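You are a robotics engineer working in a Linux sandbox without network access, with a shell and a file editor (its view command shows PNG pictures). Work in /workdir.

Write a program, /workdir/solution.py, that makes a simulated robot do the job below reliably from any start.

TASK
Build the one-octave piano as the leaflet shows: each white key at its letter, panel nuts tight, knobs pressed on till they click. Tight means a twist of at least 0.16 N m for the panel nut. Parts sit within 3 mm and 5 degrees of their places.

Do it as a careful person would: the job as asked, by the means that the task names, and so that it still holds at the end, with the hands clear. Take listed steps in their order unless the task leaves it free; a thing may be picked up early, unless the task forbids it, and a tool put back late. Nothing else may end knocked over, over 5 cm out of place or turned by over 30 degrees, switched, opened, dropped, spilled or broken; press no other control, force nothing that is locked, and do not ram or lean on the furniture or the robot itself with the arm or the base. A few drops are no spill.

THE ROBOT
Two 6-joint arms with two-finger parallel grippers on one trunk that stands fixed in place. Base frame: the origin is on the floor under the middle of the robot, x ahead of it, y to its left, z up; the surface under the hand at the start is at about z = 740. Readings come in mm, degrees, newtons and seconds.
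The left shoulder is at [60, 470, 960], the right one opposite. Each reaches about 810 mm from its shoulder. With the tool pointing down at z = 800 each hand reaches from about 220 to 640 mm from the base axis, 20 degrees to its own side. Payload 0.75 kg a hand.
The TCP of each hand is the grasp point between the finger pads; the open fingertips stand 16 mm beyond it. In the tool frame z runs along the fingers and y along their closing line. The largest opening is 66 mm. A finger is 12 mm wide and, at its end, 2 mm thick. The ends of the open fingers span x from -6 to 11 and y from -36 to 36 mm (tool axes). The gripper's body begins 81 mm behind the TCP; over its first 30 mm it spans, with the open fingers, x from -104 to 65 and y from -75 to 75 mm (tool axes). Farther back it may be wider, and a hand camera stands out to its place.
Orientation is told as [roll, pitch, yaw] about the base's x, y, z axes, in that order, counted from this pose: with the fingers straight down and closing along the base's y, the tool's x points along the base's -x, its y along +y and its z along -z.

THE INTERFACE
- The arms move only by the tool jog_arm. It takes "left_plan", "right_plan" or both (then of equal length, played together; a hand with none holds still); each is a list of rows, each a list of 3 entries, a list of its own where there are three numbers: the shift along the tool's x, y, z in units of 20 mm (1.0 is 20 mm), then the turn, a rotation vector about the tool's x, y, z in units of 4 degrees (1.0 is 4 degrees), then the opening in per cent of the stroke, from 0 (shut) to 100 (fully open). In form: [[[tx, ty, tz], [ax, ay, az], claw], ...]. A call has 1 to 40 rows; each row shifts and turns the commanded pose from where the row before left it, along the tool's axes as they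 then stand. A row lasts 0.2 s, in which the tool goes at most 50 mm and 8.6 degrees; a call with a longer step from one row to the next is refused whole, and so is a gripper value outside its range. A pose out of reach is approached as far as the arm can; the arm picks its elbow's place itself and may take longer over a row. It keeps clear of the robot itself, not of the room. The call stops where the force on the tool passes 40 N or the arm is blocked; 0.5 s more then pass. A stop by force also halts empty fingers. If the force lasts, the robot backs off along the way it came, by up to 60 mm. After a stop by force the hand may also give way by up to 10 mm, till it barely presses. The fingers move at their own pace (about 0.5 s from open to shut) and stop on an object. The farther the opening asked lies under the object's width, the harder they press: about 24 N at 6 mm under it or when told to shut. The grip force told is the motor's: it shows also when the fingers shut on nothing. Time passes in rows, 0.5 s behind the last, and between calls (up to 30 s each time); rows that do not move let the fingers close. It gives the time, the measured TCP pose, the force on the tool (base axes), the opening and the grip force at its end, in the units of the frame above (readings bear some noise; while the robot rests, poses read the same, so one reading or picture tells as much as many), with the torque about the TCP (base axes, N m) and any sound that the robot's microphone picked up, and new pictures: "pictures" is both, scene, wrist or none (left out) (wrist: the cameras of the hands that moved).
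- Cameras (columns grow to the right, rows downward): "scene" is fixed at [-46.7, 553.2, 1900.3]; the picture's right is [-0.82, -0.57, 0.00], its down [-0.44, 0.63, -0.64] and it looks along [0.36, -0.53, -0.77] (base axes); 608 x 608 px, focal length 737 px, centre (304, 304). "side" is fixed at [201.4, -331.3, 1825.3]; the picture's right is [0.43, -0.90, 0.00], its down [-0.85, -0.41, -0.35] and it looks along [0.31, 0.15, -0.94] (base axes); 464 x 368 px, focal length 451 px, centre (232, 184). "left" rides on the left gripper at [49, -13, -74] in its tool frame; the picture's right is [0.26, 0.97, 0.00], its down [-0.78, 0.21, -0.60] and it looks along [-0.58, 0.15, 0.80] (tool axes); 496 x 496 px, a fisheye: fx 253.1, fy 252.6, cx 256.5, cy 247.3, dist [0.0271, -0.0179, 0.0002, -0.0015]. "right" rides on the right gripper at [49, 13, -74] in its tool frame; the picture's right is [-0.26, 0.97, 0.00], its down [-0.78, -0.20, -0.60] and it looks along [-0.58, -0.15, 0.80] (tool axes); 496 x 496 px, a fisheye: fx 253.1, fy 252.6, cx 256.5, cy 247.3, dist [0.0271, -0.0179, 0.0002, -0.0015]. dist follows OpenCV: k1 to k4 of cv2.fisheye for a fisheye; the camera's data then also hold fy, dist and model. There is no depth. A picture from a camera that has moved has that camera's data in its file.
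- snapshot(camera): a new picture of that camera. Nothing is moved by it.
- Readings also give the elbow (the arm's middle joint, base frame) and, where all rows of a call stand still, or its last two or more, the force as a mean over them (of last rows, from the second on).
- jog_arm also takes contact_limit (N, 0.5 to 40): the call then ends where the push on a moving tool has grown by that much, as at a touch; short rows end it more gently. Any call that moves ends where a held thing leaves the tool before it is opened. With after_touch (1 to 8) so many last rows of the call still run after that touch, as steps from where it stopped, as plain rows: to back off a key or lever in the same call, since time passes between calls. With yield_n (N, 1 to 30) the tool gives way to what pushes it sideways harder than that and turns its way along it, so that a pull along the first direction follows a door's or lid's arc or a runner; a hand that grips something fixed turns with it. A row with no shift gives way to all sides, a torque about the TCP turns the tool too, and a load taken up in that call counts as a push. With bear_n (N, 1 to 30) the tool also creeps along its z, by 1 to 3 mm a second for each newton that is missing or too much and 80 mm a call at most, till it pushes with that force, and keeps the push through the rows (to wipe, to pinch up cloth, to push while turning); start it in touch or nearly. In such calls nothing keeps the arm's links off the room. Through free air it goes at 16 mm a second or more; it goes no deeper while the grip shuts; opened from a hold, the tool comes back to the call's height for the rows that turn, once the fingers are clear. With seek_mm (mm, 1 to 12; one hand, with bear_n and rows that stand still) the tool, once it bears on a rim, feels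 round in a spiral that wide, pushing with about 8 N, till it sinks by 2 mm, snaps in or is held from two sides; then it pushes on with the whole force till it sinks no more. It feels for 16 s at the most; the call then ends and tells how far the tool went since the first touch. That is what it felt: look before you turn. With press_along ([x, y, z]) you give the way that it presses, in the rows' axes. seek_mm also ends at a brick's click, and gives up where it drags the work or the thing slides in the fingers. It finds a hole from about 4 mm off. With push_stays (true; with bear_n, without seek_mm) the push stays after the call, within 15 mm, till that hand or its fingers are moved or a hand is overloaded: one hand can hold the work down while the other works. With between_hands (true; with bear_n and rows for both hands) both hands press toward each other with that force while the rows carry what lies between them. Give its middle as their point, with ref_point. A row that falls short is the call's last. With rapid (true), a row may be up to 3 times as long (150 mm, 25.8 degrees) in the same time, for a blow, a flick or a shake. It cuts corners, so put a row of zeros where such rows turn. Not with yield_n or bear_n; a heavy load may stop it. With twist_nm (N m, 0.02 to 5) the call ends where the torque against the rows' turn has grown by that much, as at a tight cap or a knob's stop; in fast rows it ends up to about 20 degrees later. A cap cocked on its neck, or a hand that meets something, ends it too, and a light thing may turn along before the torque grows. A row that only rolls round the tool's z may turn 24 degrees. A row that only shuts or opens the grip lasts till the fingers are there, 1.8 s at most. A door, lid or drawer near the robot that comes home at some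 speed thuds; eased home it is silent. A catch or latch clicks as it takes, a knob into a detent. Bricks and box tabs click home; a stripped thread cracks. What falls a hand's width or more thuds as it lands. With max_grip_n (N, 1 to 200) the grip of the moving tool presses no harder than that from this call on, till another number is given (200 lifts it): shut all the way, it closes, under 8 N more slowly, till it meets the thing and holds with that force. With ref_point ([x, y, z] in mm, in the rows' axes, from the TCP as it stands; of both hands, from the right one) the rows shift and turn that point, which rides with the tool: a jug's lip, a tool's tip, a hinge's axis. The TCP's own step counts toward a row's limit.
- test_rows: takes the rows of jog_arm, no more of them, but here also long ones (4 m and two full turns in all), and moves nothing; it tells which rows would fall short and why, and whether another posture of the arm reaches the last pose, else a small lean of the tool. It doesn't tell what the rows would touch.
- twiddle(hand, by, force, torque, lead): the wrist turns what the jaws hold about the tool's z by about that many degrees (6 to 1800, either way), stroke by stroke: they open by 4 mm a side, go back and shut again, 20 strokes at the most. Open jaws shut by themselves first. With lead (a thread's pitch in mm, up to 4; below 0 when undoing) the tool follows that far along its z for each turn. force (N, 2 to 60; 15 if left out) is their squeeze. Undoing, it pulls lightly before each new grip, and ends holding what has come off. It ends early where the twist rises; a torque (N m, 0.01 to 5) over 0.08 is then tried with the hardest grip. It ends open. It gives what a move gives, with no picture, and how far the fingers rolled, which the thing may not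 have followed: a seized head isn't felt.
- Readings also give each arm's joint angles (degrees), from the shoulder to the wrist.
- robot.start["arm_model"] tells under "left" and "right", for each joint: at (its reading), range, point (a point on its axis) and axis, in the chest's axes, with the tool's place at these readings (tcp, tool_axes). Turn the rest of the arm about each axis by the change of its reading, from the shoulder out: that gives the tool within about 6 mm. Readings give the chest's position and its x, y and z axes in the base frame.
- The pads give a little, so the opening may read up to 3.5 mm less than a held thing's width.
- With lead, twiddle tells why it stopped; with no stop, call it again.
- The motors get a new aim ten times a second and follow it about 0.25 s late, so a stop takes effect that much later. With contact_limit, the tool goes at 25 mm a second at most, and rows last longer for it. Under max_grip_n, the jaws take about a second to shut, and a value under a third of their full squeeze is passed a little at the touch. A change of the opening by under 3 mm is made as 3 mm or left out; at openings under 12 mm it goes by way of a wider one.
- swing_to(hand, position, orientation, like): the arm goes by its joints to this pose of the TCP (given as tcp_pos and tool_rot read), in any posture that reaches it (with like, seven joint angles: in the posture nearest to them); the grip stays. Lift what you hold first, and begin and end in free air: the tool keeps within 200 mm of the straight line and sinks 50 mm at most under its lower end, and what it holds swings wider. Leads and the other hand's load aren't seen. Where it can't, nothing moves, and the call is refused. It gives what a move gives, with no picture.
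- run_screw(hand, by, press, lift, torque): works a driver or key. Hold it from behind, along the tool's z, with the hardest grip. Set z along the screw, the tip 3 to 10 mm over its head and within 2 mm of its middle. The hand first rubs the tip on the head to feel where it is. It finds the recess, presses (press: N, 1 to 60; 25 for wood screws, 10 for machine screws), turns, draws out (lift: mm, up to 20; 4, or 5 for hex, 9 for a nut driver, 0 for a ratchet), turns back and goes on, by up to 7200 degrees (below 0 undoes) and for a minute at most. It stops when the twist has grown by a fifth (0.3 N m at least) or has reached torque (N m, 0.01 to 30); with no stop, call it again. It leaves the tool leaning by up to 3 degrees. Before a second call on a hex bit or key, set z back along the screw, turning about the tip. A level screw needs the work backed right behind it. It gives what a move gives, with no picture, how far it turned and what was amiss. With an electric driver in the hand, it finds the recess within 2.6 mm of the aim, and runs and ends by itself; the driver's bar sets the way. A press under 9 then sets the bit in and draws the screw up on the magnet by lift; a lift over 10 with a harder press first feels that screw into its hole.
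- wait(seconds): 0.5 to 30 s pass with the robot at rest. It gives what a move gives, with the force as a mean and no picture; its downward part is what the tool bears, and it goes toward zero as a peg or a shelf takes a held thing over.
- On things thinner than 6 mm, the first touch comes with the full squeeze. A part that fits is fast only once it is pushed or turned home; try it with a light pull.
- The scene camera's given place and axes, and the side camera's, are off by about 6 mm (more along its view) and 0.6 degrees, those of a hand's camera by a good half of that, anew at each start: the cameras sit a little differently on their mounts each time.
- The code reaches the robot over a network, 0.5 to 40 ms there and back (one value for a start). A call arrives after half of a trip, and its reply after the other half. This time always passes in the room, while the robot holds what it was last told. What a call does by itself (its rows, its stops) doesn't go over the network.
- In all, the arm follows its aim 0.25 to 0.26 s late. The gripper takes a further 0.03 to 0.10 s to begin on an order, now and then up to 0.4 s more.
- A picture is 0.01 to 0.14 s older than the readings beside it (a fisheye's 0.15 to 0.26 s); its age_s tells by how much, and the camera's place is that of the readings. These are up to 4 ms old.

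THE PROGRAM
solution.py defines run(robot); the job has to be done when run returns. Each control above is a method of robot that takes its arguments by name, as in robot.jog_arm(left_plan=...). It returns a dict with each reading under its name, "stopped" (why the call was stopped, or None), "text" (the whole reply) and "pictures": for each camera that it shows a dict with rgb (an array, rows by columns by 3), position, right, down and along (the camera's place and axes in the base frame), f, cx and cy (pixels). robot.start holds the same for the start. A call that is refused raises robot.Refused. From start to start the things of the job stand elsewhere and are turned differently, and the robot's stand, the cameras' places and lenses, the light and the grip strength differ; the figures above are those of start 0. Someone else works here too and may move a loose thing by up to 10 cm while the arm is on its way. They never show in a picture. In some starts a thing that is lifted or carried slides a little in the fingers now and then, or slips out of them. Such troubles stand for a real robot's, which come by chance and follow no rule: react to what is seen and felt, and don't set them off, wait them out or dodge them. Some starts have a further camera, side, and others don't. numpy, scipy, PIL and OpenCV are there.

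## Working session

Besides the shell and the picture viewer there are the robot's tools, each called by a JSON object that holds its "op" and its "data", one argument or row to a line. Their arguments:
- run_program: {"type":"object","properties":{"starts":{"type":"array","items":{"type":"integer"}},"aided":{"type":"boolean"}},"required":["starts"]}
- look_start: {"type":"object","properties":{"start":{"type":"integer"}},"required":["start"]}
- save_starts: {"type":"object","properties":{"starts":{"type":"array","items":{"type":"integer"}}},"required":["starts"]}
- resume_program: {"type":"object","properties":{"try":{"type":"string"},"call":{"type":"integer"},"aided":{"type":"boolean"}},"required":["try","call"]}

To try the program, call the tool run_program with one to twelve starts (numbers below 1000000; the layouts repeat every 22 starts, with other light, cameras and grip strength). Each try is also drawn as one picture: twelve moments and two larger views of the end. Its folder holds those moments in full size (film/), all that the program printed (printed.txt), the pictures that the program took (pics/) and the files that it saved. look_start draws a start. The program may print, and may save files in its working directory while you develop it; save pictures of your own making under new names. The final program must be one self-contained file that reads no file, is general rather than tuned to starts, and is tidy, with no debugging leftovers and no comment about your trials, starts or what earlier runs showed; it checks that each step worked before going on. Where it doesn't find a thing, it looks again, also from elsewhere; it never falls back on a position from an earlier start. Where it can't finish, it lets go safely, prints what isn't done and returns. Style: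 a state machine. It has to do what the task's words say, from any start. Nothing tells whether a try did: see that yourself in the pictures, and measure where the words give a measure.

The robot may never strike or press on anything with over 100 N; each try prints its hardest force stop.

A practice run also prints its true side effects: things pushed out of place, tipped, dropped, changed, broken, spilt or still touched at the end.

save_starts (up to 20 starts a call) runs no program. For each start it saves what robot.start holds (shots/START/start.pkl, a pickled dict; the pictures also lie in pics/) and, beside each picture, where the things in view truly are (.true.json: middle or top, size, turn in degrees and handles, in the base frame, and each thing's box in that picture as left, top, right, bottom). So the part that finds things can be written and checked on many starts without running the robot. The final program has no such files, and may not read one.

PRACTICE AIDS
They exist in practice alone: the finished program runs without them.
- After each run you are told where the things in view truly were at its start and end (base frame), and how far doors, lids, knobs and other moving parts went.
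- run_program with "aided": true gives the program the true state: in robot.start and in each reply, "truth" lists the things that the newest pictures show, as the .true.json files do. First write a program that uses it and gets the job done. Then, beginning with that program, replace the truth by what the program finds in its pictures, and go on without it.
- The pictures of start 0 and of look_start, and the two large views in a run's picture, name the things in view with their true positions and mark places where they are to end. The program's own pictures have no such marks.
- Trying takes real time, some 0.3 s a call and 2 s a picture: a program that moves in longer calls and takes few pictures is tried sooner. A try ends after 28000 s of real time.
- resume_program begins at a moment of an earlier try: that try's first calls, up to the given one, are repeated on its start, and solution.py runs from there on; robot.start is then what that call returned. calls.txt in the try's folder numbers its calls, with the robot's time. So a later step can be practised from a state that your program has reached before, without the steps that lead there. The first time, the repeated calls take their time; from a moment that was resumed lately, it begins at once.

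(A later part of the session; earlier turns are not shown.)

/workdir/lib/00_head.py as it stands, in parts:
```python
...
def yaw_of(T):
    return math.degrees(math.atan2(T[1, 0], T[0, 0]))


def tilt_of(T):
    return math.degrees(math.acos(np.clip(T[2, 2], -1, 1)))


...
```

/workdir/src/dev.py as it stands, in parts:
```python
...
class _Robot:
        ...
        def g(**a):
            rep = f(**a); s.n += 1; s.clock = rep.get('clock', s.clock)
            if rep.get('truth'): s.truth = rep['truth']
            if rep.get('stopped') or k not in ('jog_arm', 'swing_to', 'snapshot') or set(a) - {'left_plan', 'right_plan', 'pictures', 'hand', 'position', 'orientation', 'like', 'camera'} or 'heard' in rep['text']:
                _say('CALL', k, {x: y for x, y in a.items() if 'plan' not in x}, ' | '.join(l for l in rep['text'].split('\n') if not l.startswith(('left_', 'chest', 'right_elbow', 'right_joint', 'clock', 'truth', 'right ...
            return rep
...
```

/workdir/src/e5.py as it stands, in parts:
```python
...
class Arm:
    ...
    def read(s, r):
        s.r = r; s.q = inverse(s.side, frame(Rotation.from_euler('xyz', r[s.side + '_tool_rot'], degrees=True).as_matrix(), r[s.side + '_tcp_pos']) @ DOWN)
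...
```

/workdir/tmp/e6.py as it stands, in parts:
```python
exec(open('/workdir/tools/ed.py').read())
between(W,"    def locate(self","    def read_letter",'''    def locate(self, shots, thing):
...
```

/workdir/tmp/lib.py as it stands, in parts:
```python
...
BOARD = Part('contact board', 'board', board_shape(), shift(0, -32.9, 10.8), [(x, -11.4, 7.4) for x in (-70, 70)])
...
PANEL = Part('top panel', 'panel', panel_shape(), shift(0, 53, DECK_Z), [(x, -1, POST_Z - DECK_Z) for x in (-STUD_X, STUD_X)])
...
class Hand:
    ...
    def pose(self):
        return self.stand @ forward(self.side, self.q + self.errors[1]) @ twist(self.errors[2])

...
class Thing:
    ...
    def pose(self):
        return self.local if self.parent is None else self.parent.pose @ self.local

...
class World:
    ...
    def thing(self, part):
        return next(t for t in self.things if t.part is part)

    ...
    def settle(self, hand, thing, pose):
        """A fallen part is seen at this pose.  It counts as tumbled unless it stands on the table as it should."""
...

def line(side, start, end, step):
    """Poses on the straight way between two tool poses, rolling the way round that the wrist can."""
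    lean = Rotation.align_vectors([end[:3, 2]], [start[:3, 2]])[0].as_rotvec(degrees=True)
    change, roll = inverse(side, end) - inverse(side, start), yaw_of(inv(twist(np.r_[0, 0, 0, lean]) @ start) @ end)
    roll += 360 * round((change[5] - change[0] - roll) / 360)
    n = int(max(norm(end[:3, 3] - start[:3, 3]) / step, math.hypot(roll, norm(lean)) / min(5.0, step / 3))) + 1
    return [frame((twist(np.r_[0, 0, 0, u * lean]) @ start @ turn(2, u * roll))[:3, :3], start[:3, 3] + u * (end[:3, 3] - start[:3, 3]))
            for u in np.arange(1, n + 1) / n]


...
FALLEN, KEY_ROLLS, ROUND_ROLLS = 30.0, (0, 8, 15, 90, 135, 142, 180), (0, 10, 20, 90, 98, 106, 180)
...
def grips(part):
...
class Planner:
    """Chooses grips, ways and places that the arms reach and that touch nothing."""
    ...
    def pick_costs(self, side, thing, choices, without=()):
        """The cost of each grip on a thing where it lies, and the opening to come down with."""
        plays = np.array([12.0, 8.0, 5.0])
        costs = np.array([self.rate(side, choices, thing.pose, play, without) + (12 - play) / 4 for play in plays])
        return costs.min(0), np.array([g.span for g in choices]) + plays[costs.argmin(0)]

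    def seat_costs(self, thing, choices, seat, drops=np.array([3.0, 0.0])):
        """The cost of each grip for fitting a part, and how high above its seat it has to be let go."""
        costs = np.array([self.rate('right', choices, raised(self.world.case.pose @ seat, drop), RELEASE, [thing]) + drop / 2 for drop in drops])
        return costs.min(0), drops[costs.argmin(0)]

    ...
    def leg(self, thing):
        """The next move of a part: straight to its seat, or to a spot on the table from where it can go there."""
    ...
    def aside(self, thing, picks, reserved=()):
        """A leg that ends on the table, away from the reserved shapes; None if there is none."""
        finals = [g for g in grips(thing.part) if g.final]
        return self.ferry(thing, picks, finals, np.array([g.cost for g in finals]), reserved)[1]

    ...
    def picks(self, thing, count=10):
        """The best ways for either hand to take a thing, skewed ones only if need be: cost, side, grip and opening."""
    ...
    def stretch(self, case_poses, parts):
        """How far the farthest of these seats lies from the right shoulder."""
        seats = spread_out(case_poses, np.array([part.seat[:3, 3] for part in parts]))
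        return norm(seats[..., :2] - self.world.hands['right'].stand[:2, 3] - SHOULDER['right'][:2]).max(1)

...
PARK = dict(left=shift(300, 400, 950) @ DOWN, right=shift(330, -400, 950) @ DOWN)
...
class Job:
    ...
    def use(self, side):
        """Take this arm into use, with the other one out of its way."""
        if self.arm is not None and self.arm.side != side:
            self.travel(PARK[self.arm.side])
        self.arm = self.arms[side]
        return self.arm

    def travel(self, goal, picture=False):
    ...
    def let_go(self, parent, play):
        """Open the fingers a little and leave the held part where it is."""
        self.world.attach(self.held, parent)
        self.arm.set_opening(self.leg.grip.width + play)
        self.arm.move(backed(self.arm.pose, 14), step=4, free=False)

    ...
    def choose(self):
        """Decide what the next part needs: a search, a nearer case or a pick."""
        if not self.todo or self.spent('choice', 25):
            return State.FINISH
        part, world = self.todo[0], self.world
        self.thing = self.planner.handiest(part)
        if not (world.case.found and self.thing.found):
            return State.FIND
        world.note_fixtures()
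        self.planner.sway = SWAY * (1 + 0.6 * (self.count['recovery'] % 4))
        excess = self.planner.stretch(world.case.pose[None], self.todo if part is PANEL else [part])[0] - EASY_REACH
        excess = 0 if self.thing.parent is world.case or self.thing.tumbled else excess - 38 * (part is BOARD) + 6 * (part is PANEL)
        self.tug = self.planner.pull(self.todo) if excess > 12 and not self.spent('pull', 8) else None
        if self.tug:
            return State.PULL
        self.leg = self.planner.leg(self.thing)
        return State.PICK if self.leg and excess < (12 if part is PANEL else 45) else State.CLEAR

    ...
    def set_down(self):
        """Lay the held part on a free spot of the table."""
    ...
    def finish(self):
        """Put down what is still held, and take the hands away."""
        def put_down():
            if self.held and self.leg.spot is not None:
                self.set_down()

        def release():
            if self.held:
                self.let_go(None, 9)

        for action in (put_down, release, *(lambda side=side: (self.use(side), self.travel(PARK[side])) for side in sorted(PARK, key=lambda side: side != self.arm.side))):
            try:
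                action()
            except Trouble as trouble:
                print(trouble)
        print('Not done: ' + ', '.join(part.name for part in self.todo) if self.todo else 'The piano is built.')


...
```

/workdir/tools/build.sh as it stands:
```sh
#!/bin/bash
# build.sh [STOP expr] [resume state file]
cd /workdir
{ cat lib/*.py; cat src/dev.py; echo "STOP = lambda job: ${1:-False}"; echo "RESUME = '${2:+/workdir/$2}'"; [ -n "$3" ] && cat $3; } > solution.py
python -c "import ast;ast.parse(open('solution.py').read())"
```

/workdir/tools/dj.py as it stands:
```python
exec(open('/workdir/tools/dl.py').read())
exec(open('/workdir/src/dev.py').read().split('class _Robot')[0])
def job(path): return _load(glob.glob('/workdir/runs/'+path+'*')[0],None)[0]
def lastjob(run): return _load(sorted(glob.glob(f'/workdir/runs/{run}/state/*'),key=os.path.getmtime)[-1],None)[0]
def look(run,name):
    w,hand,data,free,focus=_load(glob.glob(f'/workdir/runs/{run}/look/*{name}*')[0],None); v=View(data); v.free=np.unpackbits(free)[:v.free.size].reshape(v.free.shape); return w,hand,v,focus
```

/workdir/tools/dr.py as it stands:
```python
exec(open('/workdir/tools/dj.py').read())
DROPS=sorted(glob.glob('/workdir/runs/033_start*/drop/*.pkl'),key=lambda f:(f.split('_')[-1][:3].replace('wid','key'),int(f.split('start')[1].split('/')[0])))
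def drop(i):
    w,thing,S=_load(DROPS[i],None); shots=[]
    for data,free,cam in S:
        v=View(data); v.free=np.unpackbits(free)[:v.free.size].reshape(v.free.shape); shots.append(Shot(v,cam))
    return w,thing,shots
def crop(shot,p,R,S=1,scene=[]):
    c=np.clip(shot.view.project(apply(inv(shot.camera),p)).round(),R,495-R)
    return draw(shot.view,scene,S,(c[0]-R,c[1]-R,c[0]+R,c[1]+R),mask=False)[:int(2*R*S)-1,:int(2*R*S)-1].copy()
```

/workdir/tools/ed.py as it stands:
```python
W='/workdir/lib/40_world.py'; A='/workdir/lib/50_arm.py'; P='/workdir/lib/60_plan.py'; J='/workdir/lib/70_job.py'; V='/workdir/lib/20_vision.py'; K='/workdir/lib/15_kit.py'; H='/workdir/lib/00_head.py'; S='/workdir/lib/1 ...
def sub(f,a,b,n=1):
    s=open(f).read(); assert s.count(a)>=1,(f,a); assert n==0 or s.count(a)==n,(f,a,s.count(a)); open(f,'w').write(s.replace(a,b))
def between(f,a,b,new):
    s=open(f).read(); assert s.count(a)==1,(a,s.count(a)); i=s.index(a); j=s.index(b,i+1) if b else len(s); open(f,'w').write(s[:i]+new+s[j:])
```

```bash
cd /workdir; cat > tools/x38.py <<'E'
exec(open('/workdir/tools/dr.py').read())
L=pickle.load(open('/workdir/tmp/lo.pkl','rb'))
for i in (38,47):
    w,t,sh=drop(i); T=L[i]; w.settle(w.hands['right'],t,T); pl=Planner(w)
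    print(i,t.part.name,t.pose[:3,3],tilt_of(t.pose),t.tumbled,w.case.pose[:3,3],yaw_of(w.case.pose))
    finals=[g for g in grips(t.part) if g.final]
    print(pl.seat_costs(t,finals,t.part.seat)[0]); print(pl.pick_costs('right',t,finals)[0]); print(pl.stretch(w.case.pose[None],[t.part]))
    print(pl.aside(t,pl.picks(t)))
E
python tools/x38.py
```

```text
38 left nut [ 430.88 -394.46  752.56] 1.4378194907809274 True [ 585.41 -127.42  739.97] -92.01459919401266
[inf inf inf inf inf inf inf inf inf inf inf inf]
[0.18 0.61  inf 0.77 0.39 0.25 0.2  0.13 0.13 0.23 0.27 0.57]
[733.73]
Leg(side='right', grip=Grip(tool=array([[-0.5 , -0.87, -0.03,  2.28],
       [-0.86,  0.5 , -0.06,  3.95],
       [ 0.07,  0.  , -1.  , 18.89],
       [ 0.  ,  0.  ,  0.  ,  1.  ]]), held=array([[-1.  ,  0.  , -0.07,  4.56],
       [ 0.  ,  1.  ,  0.  , -0.  ],
       [ 0.07,  0.  , -1.  , 18.89],
       [ 0.  ,  0.  ,  0.  ,  1.  ]]), width=22.799999237060547, span=22.799999237060547, cost=0, final=False), opening=np.float64(34.79999923706055), spot=array([[   1.,    0.,    0.,  465.],
       [   0.,    1.,    0., -450.],
       [   0.,    0.,    1.,  740.],
       [   0.,    0.,    0.,    1.]]))
47 left nut [ 364.2  -369.76  752.59] 2.123382642915153 True [ 527.59 -153.09  739.96] -85.05911805233104
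[inf inf inf inf inf inf inf inf inf inf inf inf]
[0.23 0.25 0.27 0.27 0.92  inf 0.5  0.27 0.27 0.26 0.16 0.23]
[669.43]
Leg(side='right', grip=Grip(tool=array([[ 0.5 , -0.87,  0.03, -2.28],
       [-0.86, -0.5 , -0.06,  3.95],
       [ 0.07,  0.  , -1.  , 18.89],
       [ 0.  ,  0.  ,  0.  ,  1.  ]]), held=array([[-1.  ,  0.  , -0.07,  4.56],
       [ 0.  ,  1.  ,  0.  , -0.  ],
       [ 0.07,  0.  , -1.  , 18.89],
       [ 0.  ,  0.  ,  0.  ,  1.  ]]), width=22.799999237060547, span=22.799999237060547, cost=0, final=False), opening=np.float64(34.79999923706055), spot=array([[   0.94,   -0.34,    0.  ,  415.  ],
       [   0.34,    0.94,    0.  , -275.  ],
       [   0.  ,    0.  ,    1.  ,  740.  ],
       [   0.  ,    0.  ,    0.  ,    1.  ]]))
```

```bash
cd /workdir; cat tools/p1.py; cat tools/st.py; cat lib/00_head.py; cat lib/10_shapes.py
```

```text
exec(open('/workdir/tools/lay.py').read().split("if __name__")[0])
WALLS={1:-686,2:-642,4:-644,7:-696,12:-634,17:-642}
def make(s,rng):
    w=World({sd:inverse(sd,shift(300,SHOULDER[sd][1]*.9,1000)@DOWN) for sd in SHOULDER})
    for part,T in tworld(s): w.put(w.thing(part),T,[.1]*6)
    ymin=min(t.pose[1,3] for t in w.things if t.found)
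    w.fixtures[WALL]=on_table(500,WALLS.get(s,min(-620,ymin-65)),0); w.note_fixtures()
    P=Planner(w)
    for p in LEAFLET:
        while not w.thing(p).found:
            x,y=rng.uniform(350,570),(rng.uniform(-540,-340) if p.kind!='green' else rng.uniform(150,280))
            T=on_table(x,y,-90)
            if P.clearance(apply(T,skin(p.shape))[None],(),40.)[0]>28: w.put(w.thing(p),T,[.1]*6)
    return w
def lean(g): return round(math.degrees(math.asin(np.clip(g.held[2,0],-1,1))))*-1
def sim(s):
    rng=np.random.default_rng(s); w=make(s,rng); j=Job.__new__(Job); j.world=w; P=j.planner=Planner(w); j.todo=list(LEAFLET); j.count=Counter(); j.look_at=lambda *a:None
    out=[]; t0=time.process_time(); st=State.CHOOSE
    while j.todo:
        if st in (State.CHOOSE,State.CLEAR):
            if st is State.CLEAR: out.append('CLEAR')
            st=getattr(j,st.name.lower())()
        elif st is State.PULL:
            n=min(len(j.tug.poses),TUG_STEPS); T=j.tug.poses[n-1]; w.case.local=T@twist(np.r_[rng.normal(size=2)*3,0,0,0,rng.normal()*2]); out.append('pull%d'%(6*n)); st=State.CHOOSE
        elif st is State.PICK:
            t,leg=j.thing,j.leg; name=t.part.name.replace('black key ','b').replace('wide key C','W').replace('key ','').replace('contact ','').replace('top ','').replace(' knob','').replace(' nut','N')
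            if leg.spot is None:
                out.append('%s%s(%.0f)'%(name,':%d'%lean(leg.grip) if lean(leg.grip) else '',P.stretch(w.case.pose[None],[t.part])[0])); t.parent,t.local=w.case,t.part.seat; j.todo.pop(0); j.count.clear()
            else: out.append(name+'>'+leg.side[0]+'s'*(leg.grip.span!=leg.grip.width)); t.local=leg.spot
            st=State.CHOOSE
        else: out.append('\n  ** %s %s'%(st.name,j.todo[0].name)); break
    print(s,'%.0fs'%(time.process_time()-t0),' '.join(out),flush=True)
if __name__=='__main__':
    for s in map(int,sys.argv[1:]): sim(s)
"""st.py RUNPREFIX : one line a start: tries per fit, troubles"""
import sys,re,glob
for d in sorted(glob.glob(f'/workdir/runs/{sys.argv[1]}_start*'),key=lambda d:int(d.split('start')[-1])):
    out=[]; cur=None; last=''; tr=[]
    for l in open(d+'/log.txt'):
        m=re.match(r'\[(\d+) (\d+)s\] (.*)',l)
        if not m:
            tr.append(l.strip()[:100]); continue
        t=m[3].strip(); last=m[1]+'/'+m[2]+'s'
        if re.match(r'[A-Z_]{3,} ',t) and not t.startswith(('CALL','TROUBLE')):
            s=t.split()[0]; name=re.sub(r'wide key C','W',t[len(s)+1:]); name=re.sub(r'black key ','b',name); name=re.sub(r'key |contact |top | knob','',name).replace(' nut','N').split(' ')[0]
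            if s=='FIT': cur=[name,0]; out.append(cur)
            elif s in('PULL','SET_DOWN','FIND','RECOVER'): out.append([dict(PULL='pull',SET_DOWN='>',FIND='FIND'+m[1],RECOVER='')[s],1])
        if re.match(r'h [\d.]+ ',t) and cur is not None:
            h=float(t.split()[1]); 
            if len(cur)==2: cur.append(h)
            if h==cur[2]: cur[1]+=1
        if t.startswith('TROUBLE'): out.append(['{%s %s}'%(m[1],re.sub(r'the |right |arm was stopped |; the commanded.*|stopped in row \d+ \(\w+ hand\): ','',t[8:])[:44]),1])
        if t.startswith('look') and re.search(r' -[a-z]',t): out.append(['[%s %s]'%(m[1],' '.join(re.findall(r' ([-+][a-z][^-+]*?)(?= [-+]| poor| key \w=>)',t))),1])
        if t.startswith('twists'): out.append(['tw%.2f'%sorted(eval(t[7:]))[-2:][0],1])
        if t.startswith('end'): last+=' '+t[4:]
    print(d.split('_')[-1],last,'::',' '.join(o[0]+('*%d'%o[1] if o[1]>1 else '') for o in out if o[0]),*tr[-3:])
"""Build the one-octave piano with two soft arms, steered by the hand cameras.

The program knows the shapes of the kit.  It finds them in the pictures of the hands, keeps
their poses and the errors of the arms in one Kalman filter, and closes every grasp and every
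fit by looking again.  Lengths are mm and angles degrees; poses are 4 x 4 matrices.
"""
import enum
import functools
import itertools
import math
import re
from collections import Counter, namedtuple

import cv2
import numpy as np
from numpy.lib.stride_tricks import sliding_window_view
from scipy.linalg import block_diag
from scipy.ndimage import gaussian_filter1d, uniform_filter1d
from scipy.optimize import least_squares, linear_sum_assignment
from scipy.spatial.transform import Rotation

TABLE_Z = 740.0


# ---------------------------------------------------------------- poses

def frame(R=None, p=(0, 0, 0)):
    T = np.eye(4)
    if R is not None:
        T[:3, :3] = R
    T[:3, 3] = p
    return T


def shift(x=0.0, y=0.0, z=0.0):
    return frame(None, (x, y, z))


def turn(axis, angle):
    c, s = math.cos(math.radians(angle)), math.sin(math.radians(angle))
    i, j = (axis + 1) % 3, (axis + 2) % 3
    T = np.eye(4)
    T[i, i], T[i, j], T[j, i], T[j, j] = c, -s, s, c
    return T


def inv(T):
    return frame(T[:3, :3].T, -T[:3, :3].T @ T[:3, 3])


def apply(T, X):
    return np.asarray(X) @ T[:3, :3].T + T[:3, 3]


def twist(v):
    """The pose of a shift and a rotation vector."""
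    return frame(cv2.Rodrigues(np.radians(np.array(v[3:], float)))[0], v[:3])


def untwist(T):
    return np.concatenate([T[:3, 3], Rotation.from_matrix(T[:3, :3]).as_rotvec(degrees=True)])


def adjoint(T):
    """Turns a small twist of the frame T into the same motion of the frame that T is given in."""
    R, A = T[:3, :3], np.zeros((6, 6))
    A[:3, :3] = A[3:, 3:] = R
    A[:3, 3:] = np.radians(np.cross(T[:3, 3], R.T).T)
    return A


def on_table(x, y, yaw, z=0.0):
    return shift(x, y, TABLE_Z + z) @ turn(2, yaw)


def yaw_of(T):
    return math.degrees(math.atan2(T[1, 0], T[0, 0]))


def tilt_of(T):
    return math.degrees(math.acos(np.clip(T[2, 2], -1, 1)))


def norm(v, axis=-1):
    return np.linalg.norm(v, axis=axis)


def first(row):
    return row[0]


DOWN = turn(1, 180)


# ---------------------------------------------------------------- shapes

PAINT = dict(table=(120, 124, 124), ivory=(205, 202, 188), ink=(45, 45, 48), black=(34, 34, 36), lead=(85, 90, 102),
             wood=(150, 102, 58), navy=(52, 62, 88), felt=(110, 38, 38), pot=(30, 85, 55), steel=(150, 155, 165),
             shaft=(95, 95, 105), white=(195, 195, 190), pcb=(45, 120, 68), rubber=(140, 140, 140), hole=(22, 24, 28),
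             socket=(60, 58, 48), brass=(150, 118, 35), red=(170, 45, 42), yellow=(190, 155, 35), green=(40, 135, 72))
PAINT |= {'dark ' + name: np.multiply(rgb, 0.3) for name, rgb in PAINT.items()}
SHADE, NORMALS = (0.3, 0.58, 1.0), np.kron(np.eye(3), [[-1], [1]])
SHADOW_TRUST, MIRRORED = 0.25, np.array([125, 123, 115])


class Shape:
    """A solid of boxes and upright posts, with painted strokes on its top faces."""

    def __init__(self, boxes=(), posts=(), strokes=(), pitch=2.5, shade=SHADE):
        self.recipe = boxes, posts, strokes
        self.boxes = np.array([b[:6] for b in boxes], np.float32).reshape(-1, 3, 2)
        self.posts = np.array([p[:5] for p in posts], np.float32).reshape(-1, 5)
        self.strokes = [(np.array(s[0], np.float32), s[1], s[2]) for s in strokes]
        self.paints, self.shade = np.array([PAINT[s[-1]] for s in (*boxes, *posts, *strokes)], float), shade
        self.glossy = np.flatnonzero([b[-1] == 'black' for b in boxes])
        corners = [self.boxes[:, :, 0], self.boxes[:, :, 1]]
        for sign, z in ((-1, 3), (1, 4)):
            corners.append(np.c_[self.posts[:, :2] + sign * self.posts[:, 2:3], self.posts[:, z]])
        self.lo, self.hi = np.vstack(corners).min(0), np.vstack(corners).max(0)
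        self.middle, self.radius = (self.lo + self.hi) / 2, float(norm(self.hi - self.lo)) / 2
        self.round, self.edges = not boxes, self.sample_edges(pitch)

    def sample_edges(self, pitch):
        """Rows of point, tangent, the normals of the two faces, and for the sides of a post its radius."""
        out, axes = [], np.eye(3)

        def add(P, t, n1, n2, radius=0):
            out.append(np.hstack([P] + [np.broadcast_to(v, (len(P), len(np.atleast_1d(v).T))) for v in (t, n1, n2, radius)]))

        def spread(length):
            n = max(1, int(round(length / pitch)))
            return ((np.arange(n) + 0.5) / n)[:, None]

        for box in self.boxes:
            flat = box[2, 1] - box[2, 0] < 0.2
            for a, b, c in ((0, 1, 2), (1, 0, 2), (2, 0, 1)):
                for sb, sc in ((0, 0), (0, 1), (1, 0), (1, 1)):
                    if not (flat and (a == 2 or sc == (box[2, 0] < 0))):
                        start = axes[a] * box[a, 0] + axes[b] * box[b, sb] + axes[c] * box[c, sc]
                        span = box[a, 1] - box[a, 0]
                        add(start + spread(span) * span * axes[a], axes[a], axes[b] * (2 * sb - 1), axes[c] * (2 * sc - 1))
        for x, y, r, z0, z1 in self.posts:
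            a = 2 * np.pi * spread(max(8 * pitch, 4 * np.pi * r))
            out_dir, round_dir = np.c_[np.cos(a), np.sin(a), 0 * a], np.c_[-np.sin(a), np.cos(a), 0 * a]
            for z, way in ((z1, 1), (z0, -1)):
                if z1 - z0 > 0.2 or way * z0 > 0:
                    add([x, y, z] + r * out_dir, round_dir, out_dir, way * axes[2])
            if z1 - z0 > 0.2:
                for side in (-r, r):
                    add([x, y, z0] + spread(2 * (z1 - z0)) * (z1 - z0) * axes[2], axes[2], 0 * axes[2], 0 * axes[2], side)
        for lines, _, z in self.strokes:
            for x0, y0, x1, y1 in lines:
                d = np.array([x1 - x0, y1 - y0, 0])
                add([x0, y0, z] + spread(1.5 * np.linalg.norm(d)) * d, d / np.linalg.norm(d), axes[2], axes[2])
        return np.vstack(out)

    def colours(self, eye, up):
        """The colour of every face from this eye point; glossy ones mirror the room at a grazing view."""
        rise, toward = np.tile(NORMALS @ up, (len(self.paints), 1)), (eye - self.middle)[:2]
        rise[len(self.boxes):, 0] = 0.6 * toward @ up[:2] / (norm(toward) + 1e-6)
        faces, boxes = self.paints[:, None] * np.interp(rise, (-1, 0, 1), self.shade)[..., None], self.boxes[self.glossy]
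        facing = np.abs(eye[:, None] - boxes).reshape(-1, 6) / norm(eye - boxes.mean(2))[:, None]
        faces[self.glossy] += MIRRORED * (1 - facing.clip(0, 1)[..., None]) ** 5
        return faces.reshape(-1, 3)

    def outline(self, eye, up):
        """Edge points, tangents and trust of the edges that may show from this eye point; lower ones lie in shadow."""
        E = self.edges
        P, view = E[:, :3].copy(), eye - E[:, :3]
        rim = E[:, 12] != 0
        level = np.maximum(np.hypot(view[rim, 0], view[rim, 1]), 1e-6)[:, None]
        lean = np.clip(np.abs(E[rim, 12:13]) / level, 0, 1)
        toward = view[rim, :2] / level
        P[rim, :2] += E[rim, 12:13] * np.sqrt(1 - lean ** 2) * toward[:, ::-1] * (-1, 1) + np.abs(E[rim, 12:13]) * lean * toward
        keep = np.flatnonzero(rim | ((view * E[:, 6:9]).sum(1) > 0) | ((view * E[:, 9:12]).sum(1) > 0))
        return P[keep], E[keep, 3:6], np.where((E[keep, 6:9] + E[keep, 9:12]) @ up < -0.6, SHADOW_TRUST, 1)

    def cast(self, eye, rays):
        """Distance to the first hit of each ray and the face that it hits (6 numbers a solid, top last)."""
        n, eye = len(rays), eye.astype(np.float32)
        far, face = np.full(n, np.inf, np.float32), np.zeros(n, int)
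        D = np.where(np.abs(rays) < 1e-7, 1e-7, rays).astype(np.float32).T.copy()
        step = 1 / D

        def slab(lo, hi, step):
            a, b = (lo - eye)[:, None] * step, (hi - eye)[:, None] * step
            near = np.minimum(a, b)
            enter = near.max(0)
            return near, enter, (enter < np.maximum(a, b).min(0)) & (enter > 0)

        a, b = (self.lo - eye)[:, None] * step, (self.hi - eye)[:, None] * step
        sel = np.flatnonzero(np.maximum(np.minimum(a, b).max(0), 0) < np.maximum(a, b).min(0))
        if not len(sel):
            return far, face
        D, step = D[:, sel], step[:, sel]
        t, f = far[sel], face[sel]
        for i, box in enumerate(self.boxes):
            near, enter, hit = slab(box[:, 0], box[:, 1], step)
            k = np.flatnonzero(hit & (enter < t))
            axis = near[:, k].argmax(0)
            t[k], f[k] = enter[k], 6 * i + 2 * axis + (D[axis, k] < 0)
        level = D[0] ** 2 + D[1] ** 2
        for i, (x, y, r, z0, z1) in enumerate(self.posts, len(self.boxes)):
            ex, ey = x - eye[0], y - eye[1]
            room = r * r * level - (ex * D[1] - ey * D[0]) ** 2
            k = np.flatnonzero(room > 0)
            mid, half = (ex * D[0, k] + ey * D[1, k]) / level[k], np.sqrt(room[k]) / level[k]
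            a, b = (z0 - eye[2]) * step[2, k], (z1 - eye[2]) * step[2, k]
            cap = np.minimum(a, b)
            enter = np.maximum(mid - half, cap)
            hit = (enter < np.minimum(mid + half, np.maximum(a, b))) & (enter > 0) & (enter < t[k])
            t[k[hit]], f[k[hit]] = enter[hit], 6 * i + ((4 + (D[2, k] < 0)) * (cap >= mid - half))[hit]
        if self.strokes:
            X = eye[:, None] + D * np.minimum(t, 1e4)
            for i, (lines, width, z) in enumerate(self.strokes, len(self.boxes) + len(self.posts)):
                lo, hi = lines.reshape(-1, 2).min(0) - width, lines.reshape(-1, 2).max(0) + width
                k = np.flatnonzero((np.abs(X[2] - z) < 0.05) & (X[0] > lo[0]) & (X[0] < hi[0]) & (X[1] > lo[1]) & (X[1] < hi[1]))
                f[k[stroke_distance(X[:2, k].T, lines) < width / 2]] = 6 * i + 5
        far[sel], face[sel] = t, f
        return far, face

    def distance(self, X):
        """How far each point lies from the solid; below 0 inside."""
        X = X[:, None]
        box = np.maximum(self.boxes[:, :, 0] - X, X - self.boxes[:, :, 1])
        x, y, r, z0, z1 = self.posts.T
        post = np.stack([np.hypot(X[..., 0] - x, X[..., 1] - y) - r, np.maximum(z0 - X[..., 2], X[..., 2] - z1)], -1)
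        return np.hstack([norm(np.maximum(d, 0)) + np.minimum(d.max(2), 0) for d in (box, post)]).min(1)


def stroke_distance(X, lines):
    d, rel = lines[:, 2:] - lines[:, :2], X[:, None] - lines[:, :2]
    u = np.clip((rel * d).sum(2) / (d * d).sum(1), 0, 1)
    return np.linalg.norm(rel - u[..., None] * d, axis=2).min(1, initial=1e9)


def skin(shape):
    """Points on the edges of a shape."""
    return shape.edges[::3, :3]


def spread_out(poses, points):
    return points @ np.swapaxes(poses[:, :3, :3], 1, 2) + poses[:, None, :3, 3]


def raised(T, height):
    return shift(z=height) @ T


def clearance(X, solids, up_to):
    """For each set of points, how far it stays from these shapes at their poses."""
    least = np.full(X.shape[:2], up_to)
    for shape, T in solids:
        local = (X - T[:3, 3]) @ T[:3, :3]
        near = ((local > shape.lo - up_to) & (local < shape.hi + up_to)).all(2)
        if near.any():
            least[near] = np.minimum(least[near], shape.distance(local[near]))
    return least.min(1, initial=up_to)
```

```bash
cd /workdir; python - <<'E'
exec(open('/workdir/tools/ed.py').read())
sub(J,"""        excess = 0 if self.thing.parent is world.case or self.thing.tumbled else excess - 38 * (part is BOARD) + 6 * (part is PANEL)
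""","""        excess += 6 * (part is PANEL) - 38 * (part is BOARD)
        if self.thing.parent is world.case or tilt_of(self.thing.pose) > FALLEN:
            excess = 0
""")
between(J,'''        def put_down():''','''        print('Not done''','''        if self.held and self.leg.spot is not None:
            with reported():
                self.set_down()
        if self.held:
            with reported():
                self.let_go(None, 9)
        for side in sorted(PARK, key=lambda side: side != self.arm.side):
            with reported():
                self.use(side)
                self.travel(PARK[side])
''')
sub(A,'''def line(side''','''@contextlib.contextmanager
def reported():
    """Tell of a trouble and go on."""
    try:
        yield
    except Trouble as trouble:
        print(trouble)


def line(side''')
sub(H,'import enum','import contextlib\nimport enum')
E
cat tools/lay.py | head -40; (timeout 500 python tools/p1.py 0 1 2 3 4 5 6 7 8 9 10 > tmp/p1a.txt 2>&1 &  timeout 500 python tools/p1.py 11 12 13 14 15 16 17 18 19 20 21 > tmp/p1b.txt 2>&1; wait); cat tmp/p1a.txt tmp/p1b.txt
```

```text
exec(open('/workdir/tools/dl.py').read())
def tworld(s):
    """list of (part,pose) from truth"""
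    T=truth(s); out=[]; wi=0; bi=0
    seen=set()
    sc=json.load(open(f'/workdir/shots/{s%22}/pics/000_scene.true.json'))['things']
    for t in T:
        n=t['name']; x,y=t['centre'][:2]
        if n=='piano case': out.append((CASE,on_table(x,y,t['yaw'])))
        elif n=='contact board': out.append((BOARD,on_table(x,y,t['yaw'])))
        elif n=='top panel': out.append((PANEL,on_table(x,y,t['yaw'],14)))
        elif n=='wide piano key': out.append((WHITES[7],on_table(x,y,t['yaw'])))
        elif n=='white piano key': out.append((WHITES[min(wi,6)],on_table(x,y,t['yaw']))); wi+=1
        elif n=='black piano key': out.append((BLACKS[min(bi,4)],on_table(x,y,t['yaw']))); bi+=1
    return out
def topmap(items,k=0.5,extra=()):
    im=np.full((int(620*k),int(1000*k),3),200,np.uint8)
    f=lambda p:(int((350-p[1])*k),int((800-p[0])*k))
    for s in SHOULDER.values():
        for r in (600,): cv2.circle(im,f(s),int(r*k),(150,150,255),1)
    for part,T in items:
        for b,c in zip(part.shape.boxes,part.shape.faces[5::6]):
            P=apply(T,[(b[0,i],b[1,j],0) for i,j in ((0,0),(1,0),(1,1),(0,1))])
            cv2.fillConvexPoly(im,np.array([f(p) for p in P]),tuple(float(v)*(1.2 if part.kind=='white' else 1) for v in c[::-1]))
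        if part.shape.round: cv2.circle(im,f(T[:3,3]),int(part.shape.hi[0]*k),tuple(float(v) for v in part.shape.faces[5][::-1]),-1)
        if part.kind=='white': cv2.putText(im,part.name[-1],f(apply(T,(0,-51,0))),0,.4,(0,0,255))
    for p in extra: cv2.circle(im,f(p),2,(255,0,255),-1)
    return im
if __name__=='__main__':
    montage([topmap(tworld(s),.375) for s in range(22)],'tmp/a.png',4)
0 26s board:-15(605) pull72 pull36 C:10(582) D:15(565) E>l E:-5(549) F>r F:-5(533) G:-5(518) A>l A:-10(504) B:-10(490) W>l W:-5(477) pull72 b1:25(547) b2>l b2:-10(527) b3>l b3:-10(499) b4>r b4(483) b5>l b5:-5(467) pull54 panel(500) leftN(568) rightN(445) red(542) yellow(512) green>l green(485)
1 19s board(522) pull72 C(520) D:5(506) E>l E:-5(493) F:15(480) G:-5(469) A>l A:-5(458) B:-5(448) W>r W:-10(440) b1(530) b2(515) b3:-10(493) b4:20(481) b5>ls b5:-5(470) pull36 panel(509) leftN(568) rightN(466) red(548) yellow(522) green>l green(501)
2 20s board(570) pull72 C:5(578) D:10(563) E>l E(548) F:-5(534) G:-5(520) A>ls A(507) B:-5(495) W>l W:-5(484) pull72 b1(547) b2:20(527) b3>l b3:5(499) b4>r b4(482) b5>ls b5:-5(466) pull36 panel(499) leftN(570) rightN(442) red(542) yellow(511) green>l green(484)
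3 32s pull42 board:-10(589) pull72 pull36 C:5(569) D:15(555) E>l E:-5(541) F:-10(528) G:-5(516) A>l A:10(504) B:-5(493) W>ls W:-5(484) b1>r b1:5(579) b2>l b2:5(563) b3>l b3:5(541) b4>r b4(527) b5>l b5:10(515) pull72 pull30 panel:5(511) leftN(566) rightN(471) red(548) yellow(524) green>l green(504)
4 26s board:-10(577) pull72 pull66 C(542) D:10(523) E>l E:-5(506) F:5(488) G:-5(472) A>l A:-5(455) B:-5(440) W>ls W:-15(425) b1(547) b2:15(526) b3>l b3(496) b4>l b4(478) b5>l b5(461) pull54 panel(501) leftN(572) rightN(444) red(545) yellow(514) green>l green(486)
5 41s pull54 board:-5(578) pull60 C:15(601) D:15(585) E>l E(569) F:-15(554) G(540) A>l A:-5(526) B:-5(513) W>l W:5(500) pull72 b1:25(563) b2>l b2:5(543) b3>l b3:5(514) b4>r b4(496) b5>l b5:-10(479) pull18 CLEAR leftN>r pull60 panel(500) leftN(568) rightN(446) red(543) yellow(513) green>l green(486)
6 33s pull42 board:-15(607) pull72 pull48 C:5(554) D:20(541) E>l E:-10(530) F>r F:-5(519) G(509) A>l A:-10(500) B(492) W>l W:15(485) b1:-5(566) b2>l b2:10(552) b3>l b3:10(534) b4>l b4:10(523) b5>r b5(514) pull72 pull48 panel(520) leftN(573) rightN(483) red(556) yellow(534) green>l green(515)
7 20s board(566) pull72 C:5(573) D:5(562) E>l E:5(551) F:-15(540) G:-5(531) A>l A(522) B:-5(515) W>r W:-5(508) pull72 b1(527) b2:10(520) b3:-10(511) b4>l b4(507) b5>l b5:-5(505) CLEAR panel(554) leftN(579) rightN(548) red(579) yellow(569) green>l green(564)
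8 19s board(555) pull72 C:5(560) D:15(544) E>l E:-5(528) F:-5(513) G:-5(499) A>l A:-5(485) B:-5(472) W>l W:-5(460) b1(568) b2:15(550) b3>l b3:5(524) b4>l b4:5(508) b5>l b5:5(493) pull54 panel:5(505) leftN(567) rightN(458) red(545) yellow(518) green>l green(495)
9 20s board(540) pull72 C(549) D:5(539) E>l E(530) F:20(521) G:-5(514) A>l A:-5(508) B:-5(503) W>ls W:-5(499) b1:10(563) b2:25(552) b3>l b3:5(538) b4>r b4(530) b5>ls b5(524) pull72 pull18 panel(520) leftN(573) rightN(483) red(557) yellow(534) green>l green(515)
10 41s pull42 board:-10(590) pull72 pull30 C:10(586) D:20(569) E>l E:-5(553) F>r F:-5(538) G(524) A>l A:-10(510) B:-5(496) W>l W:-10(484) pull72 b1:5(556) b2>l b2:10(537) b3>l b3:10(510) b4>r b4(494) b5>l b5:-10(479) pull72 pull24 panel(518) leftN(576) rightN(476) red(557) yellow(532) green>l green(511)
11 30s pull30 board:-15(596) pull72 pull36 C:5(553) D:10(544) E>l E:10(536) F>r F:-5(529) G(523) A>l A:-5(519) B(515) W>l W:10(512) b1:5(568) b2:10(558) b3>l b3:5(546) b4>l b4(540) b5>l b5:5(536) pull72 pull42 panel(520) leftN(572) rightN(483) red(556) yellow(533) green>l green(515)
12 38s pull30 board>r pull36 board:-15(624) C:-5(579) pull72 D:-20(540) E>l E:5(544) F:-10(550) G:-10(556) A>l A:-10(563) B(571) W>l W:-5(581) b1>l b1:5(518) b2>l b2(523) b3>r b3(532) b4>r b4(541) b5>ls b5:5(550) panel(491) leftN(470) rightN(534) red(463) yellow(476) green>l green(494)
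13 20s board(561) pull72 C:-15(561) D:5(551) E>l E(542) F:-5(534) G:-5(526) A>l A:-5(519) B:-5(514) W>l W:10(509) b1>r b1:5(575) b2(564) b3>l b3(550) b4>l b4(542) b5>l b5(535) pull72 pull30 panel(521) leftN(571) rightN(488) red(556) yellow(535) green>l green(518)
14 23s board:5(575) pull72 pull72 C(538) D:10(524) E>l E:-5(511) F:-5(499) G:-5(488) A>l A:-5(478) B:5(469) W>l W:-5(460) b1:-10(549) b2:-5(533) b3>l b3:5(513) b4>l b4(501) b5>l b5:5(490) pull72 panel(526) leftN(578) rightN(490) red(562) yellow(540) green>l green(522)
15 26s board:-15(613) pull72 pull60 C:15(567) D>l D(552) E>l E:-5(538) F>r F:-5(525) G:-5(513) A>l A:-5(501) B:-5(490) W>ls W:-15(480) b1:5(577) b2:-10(560) b3>l b3:5(537) b4>l b4:5(524) b5>l b5:-10(512) pull72 pull60 panel(526) leftN(577) rightN(492) red(562) yellow(540) green>l green(523)
16 17s board(548) pull72 C:10(553) D(537) E>l E:-5(521) F:-5(506) G:-5(492) A>l A(478) B:-5(465) W>r W:-5(453) b1:5(561) b2:10(543) b3:20(517) b4:-20(501) b5>l b5:-5(487) pull72 panel(496) leftN(566) rightN(440) red(539) yellow(508) green>l green(481)
17 45s pull72 CLEAR B>r CLEAR F>r pull54 board:10(606) C:-5(562) D:-25(568) E>l E:-10(574) F:-5(582) pull60 G:5(536) A>l A:-5(548) B:-5(560) W>ls W:-5(574) b1:-10(482) b2:-5(493) b3>l b3:-10(511) b4>l b4:-10(524) b5>l b5:-5(539) panel(474) leftN(429) rightN(539) red(436) yellow(461) green>l green(490)
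18 32s pull24 board:-15(636) C:5(572) pull72 D>l D:-10(508) E>l E:-5(522) F>r F:-5(536) G:-5(551) A>l A:-5(566) B(582) pull36 W>l W:-5(573) b1(464) b2>l b2:-10(479) b3>l b3:5(503) b4>l b4:5(519) b5>r b5(537) panel(470) leftN(409) rightN(547) red(427) yellow(459) green>l green(494)
19 23s board:-15(610) pull72 pull54 C:5(570) D:5(554) E>l E:5(539) F:-15(525) G:-5(511) A>l A:-5(498) B:-5(486) W>l W:-15(474) b1:5(578) b2:25(560) b3>l b3:5(536) b4>r b4(521) b5>l b5:-10(507) pull72 pull36 panel(501) leftN(570) rightN(447) red(544) yellow(514) green>l green(487)
20 28s board:-10(580) pull72 pull66 C:10(541) D:5(521) E>l E:-5(503) F:-5(484) G:-5(466) A>l A:-5(449) B(432) W>l W:10(416) b1(545) b2>l b2:-5(522) b3>l b3:-5(491) b4>l b4:-5(471) b5>r b5(452) pull48 panel(498) leftN(570) rightN(438) red(542) yellow(510) green>l green(481)
21 17s board:-10(575) pull72 C:5(575) D:10(562) E>l E(550) F:-10(539) G(528) A>ls A:-5(519) B:-5(510) W>l W:-10(503) pull72 b1(523) b2:10(509) b3:-10(492) b4>l b4(482) b5>l b5(474) panel(532) leftN(578) rightN(503) red(565) yellow(546) green>l green(531)
```

```bash
cd /workdir; tools/build.sh "_R.clock>3600"; cp -r lib old/lib_034; df -h /workdir | tail -1; du -sh runs
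```

```text
/dev/vda        252G   21G   61G  26% /
19G	runs
```

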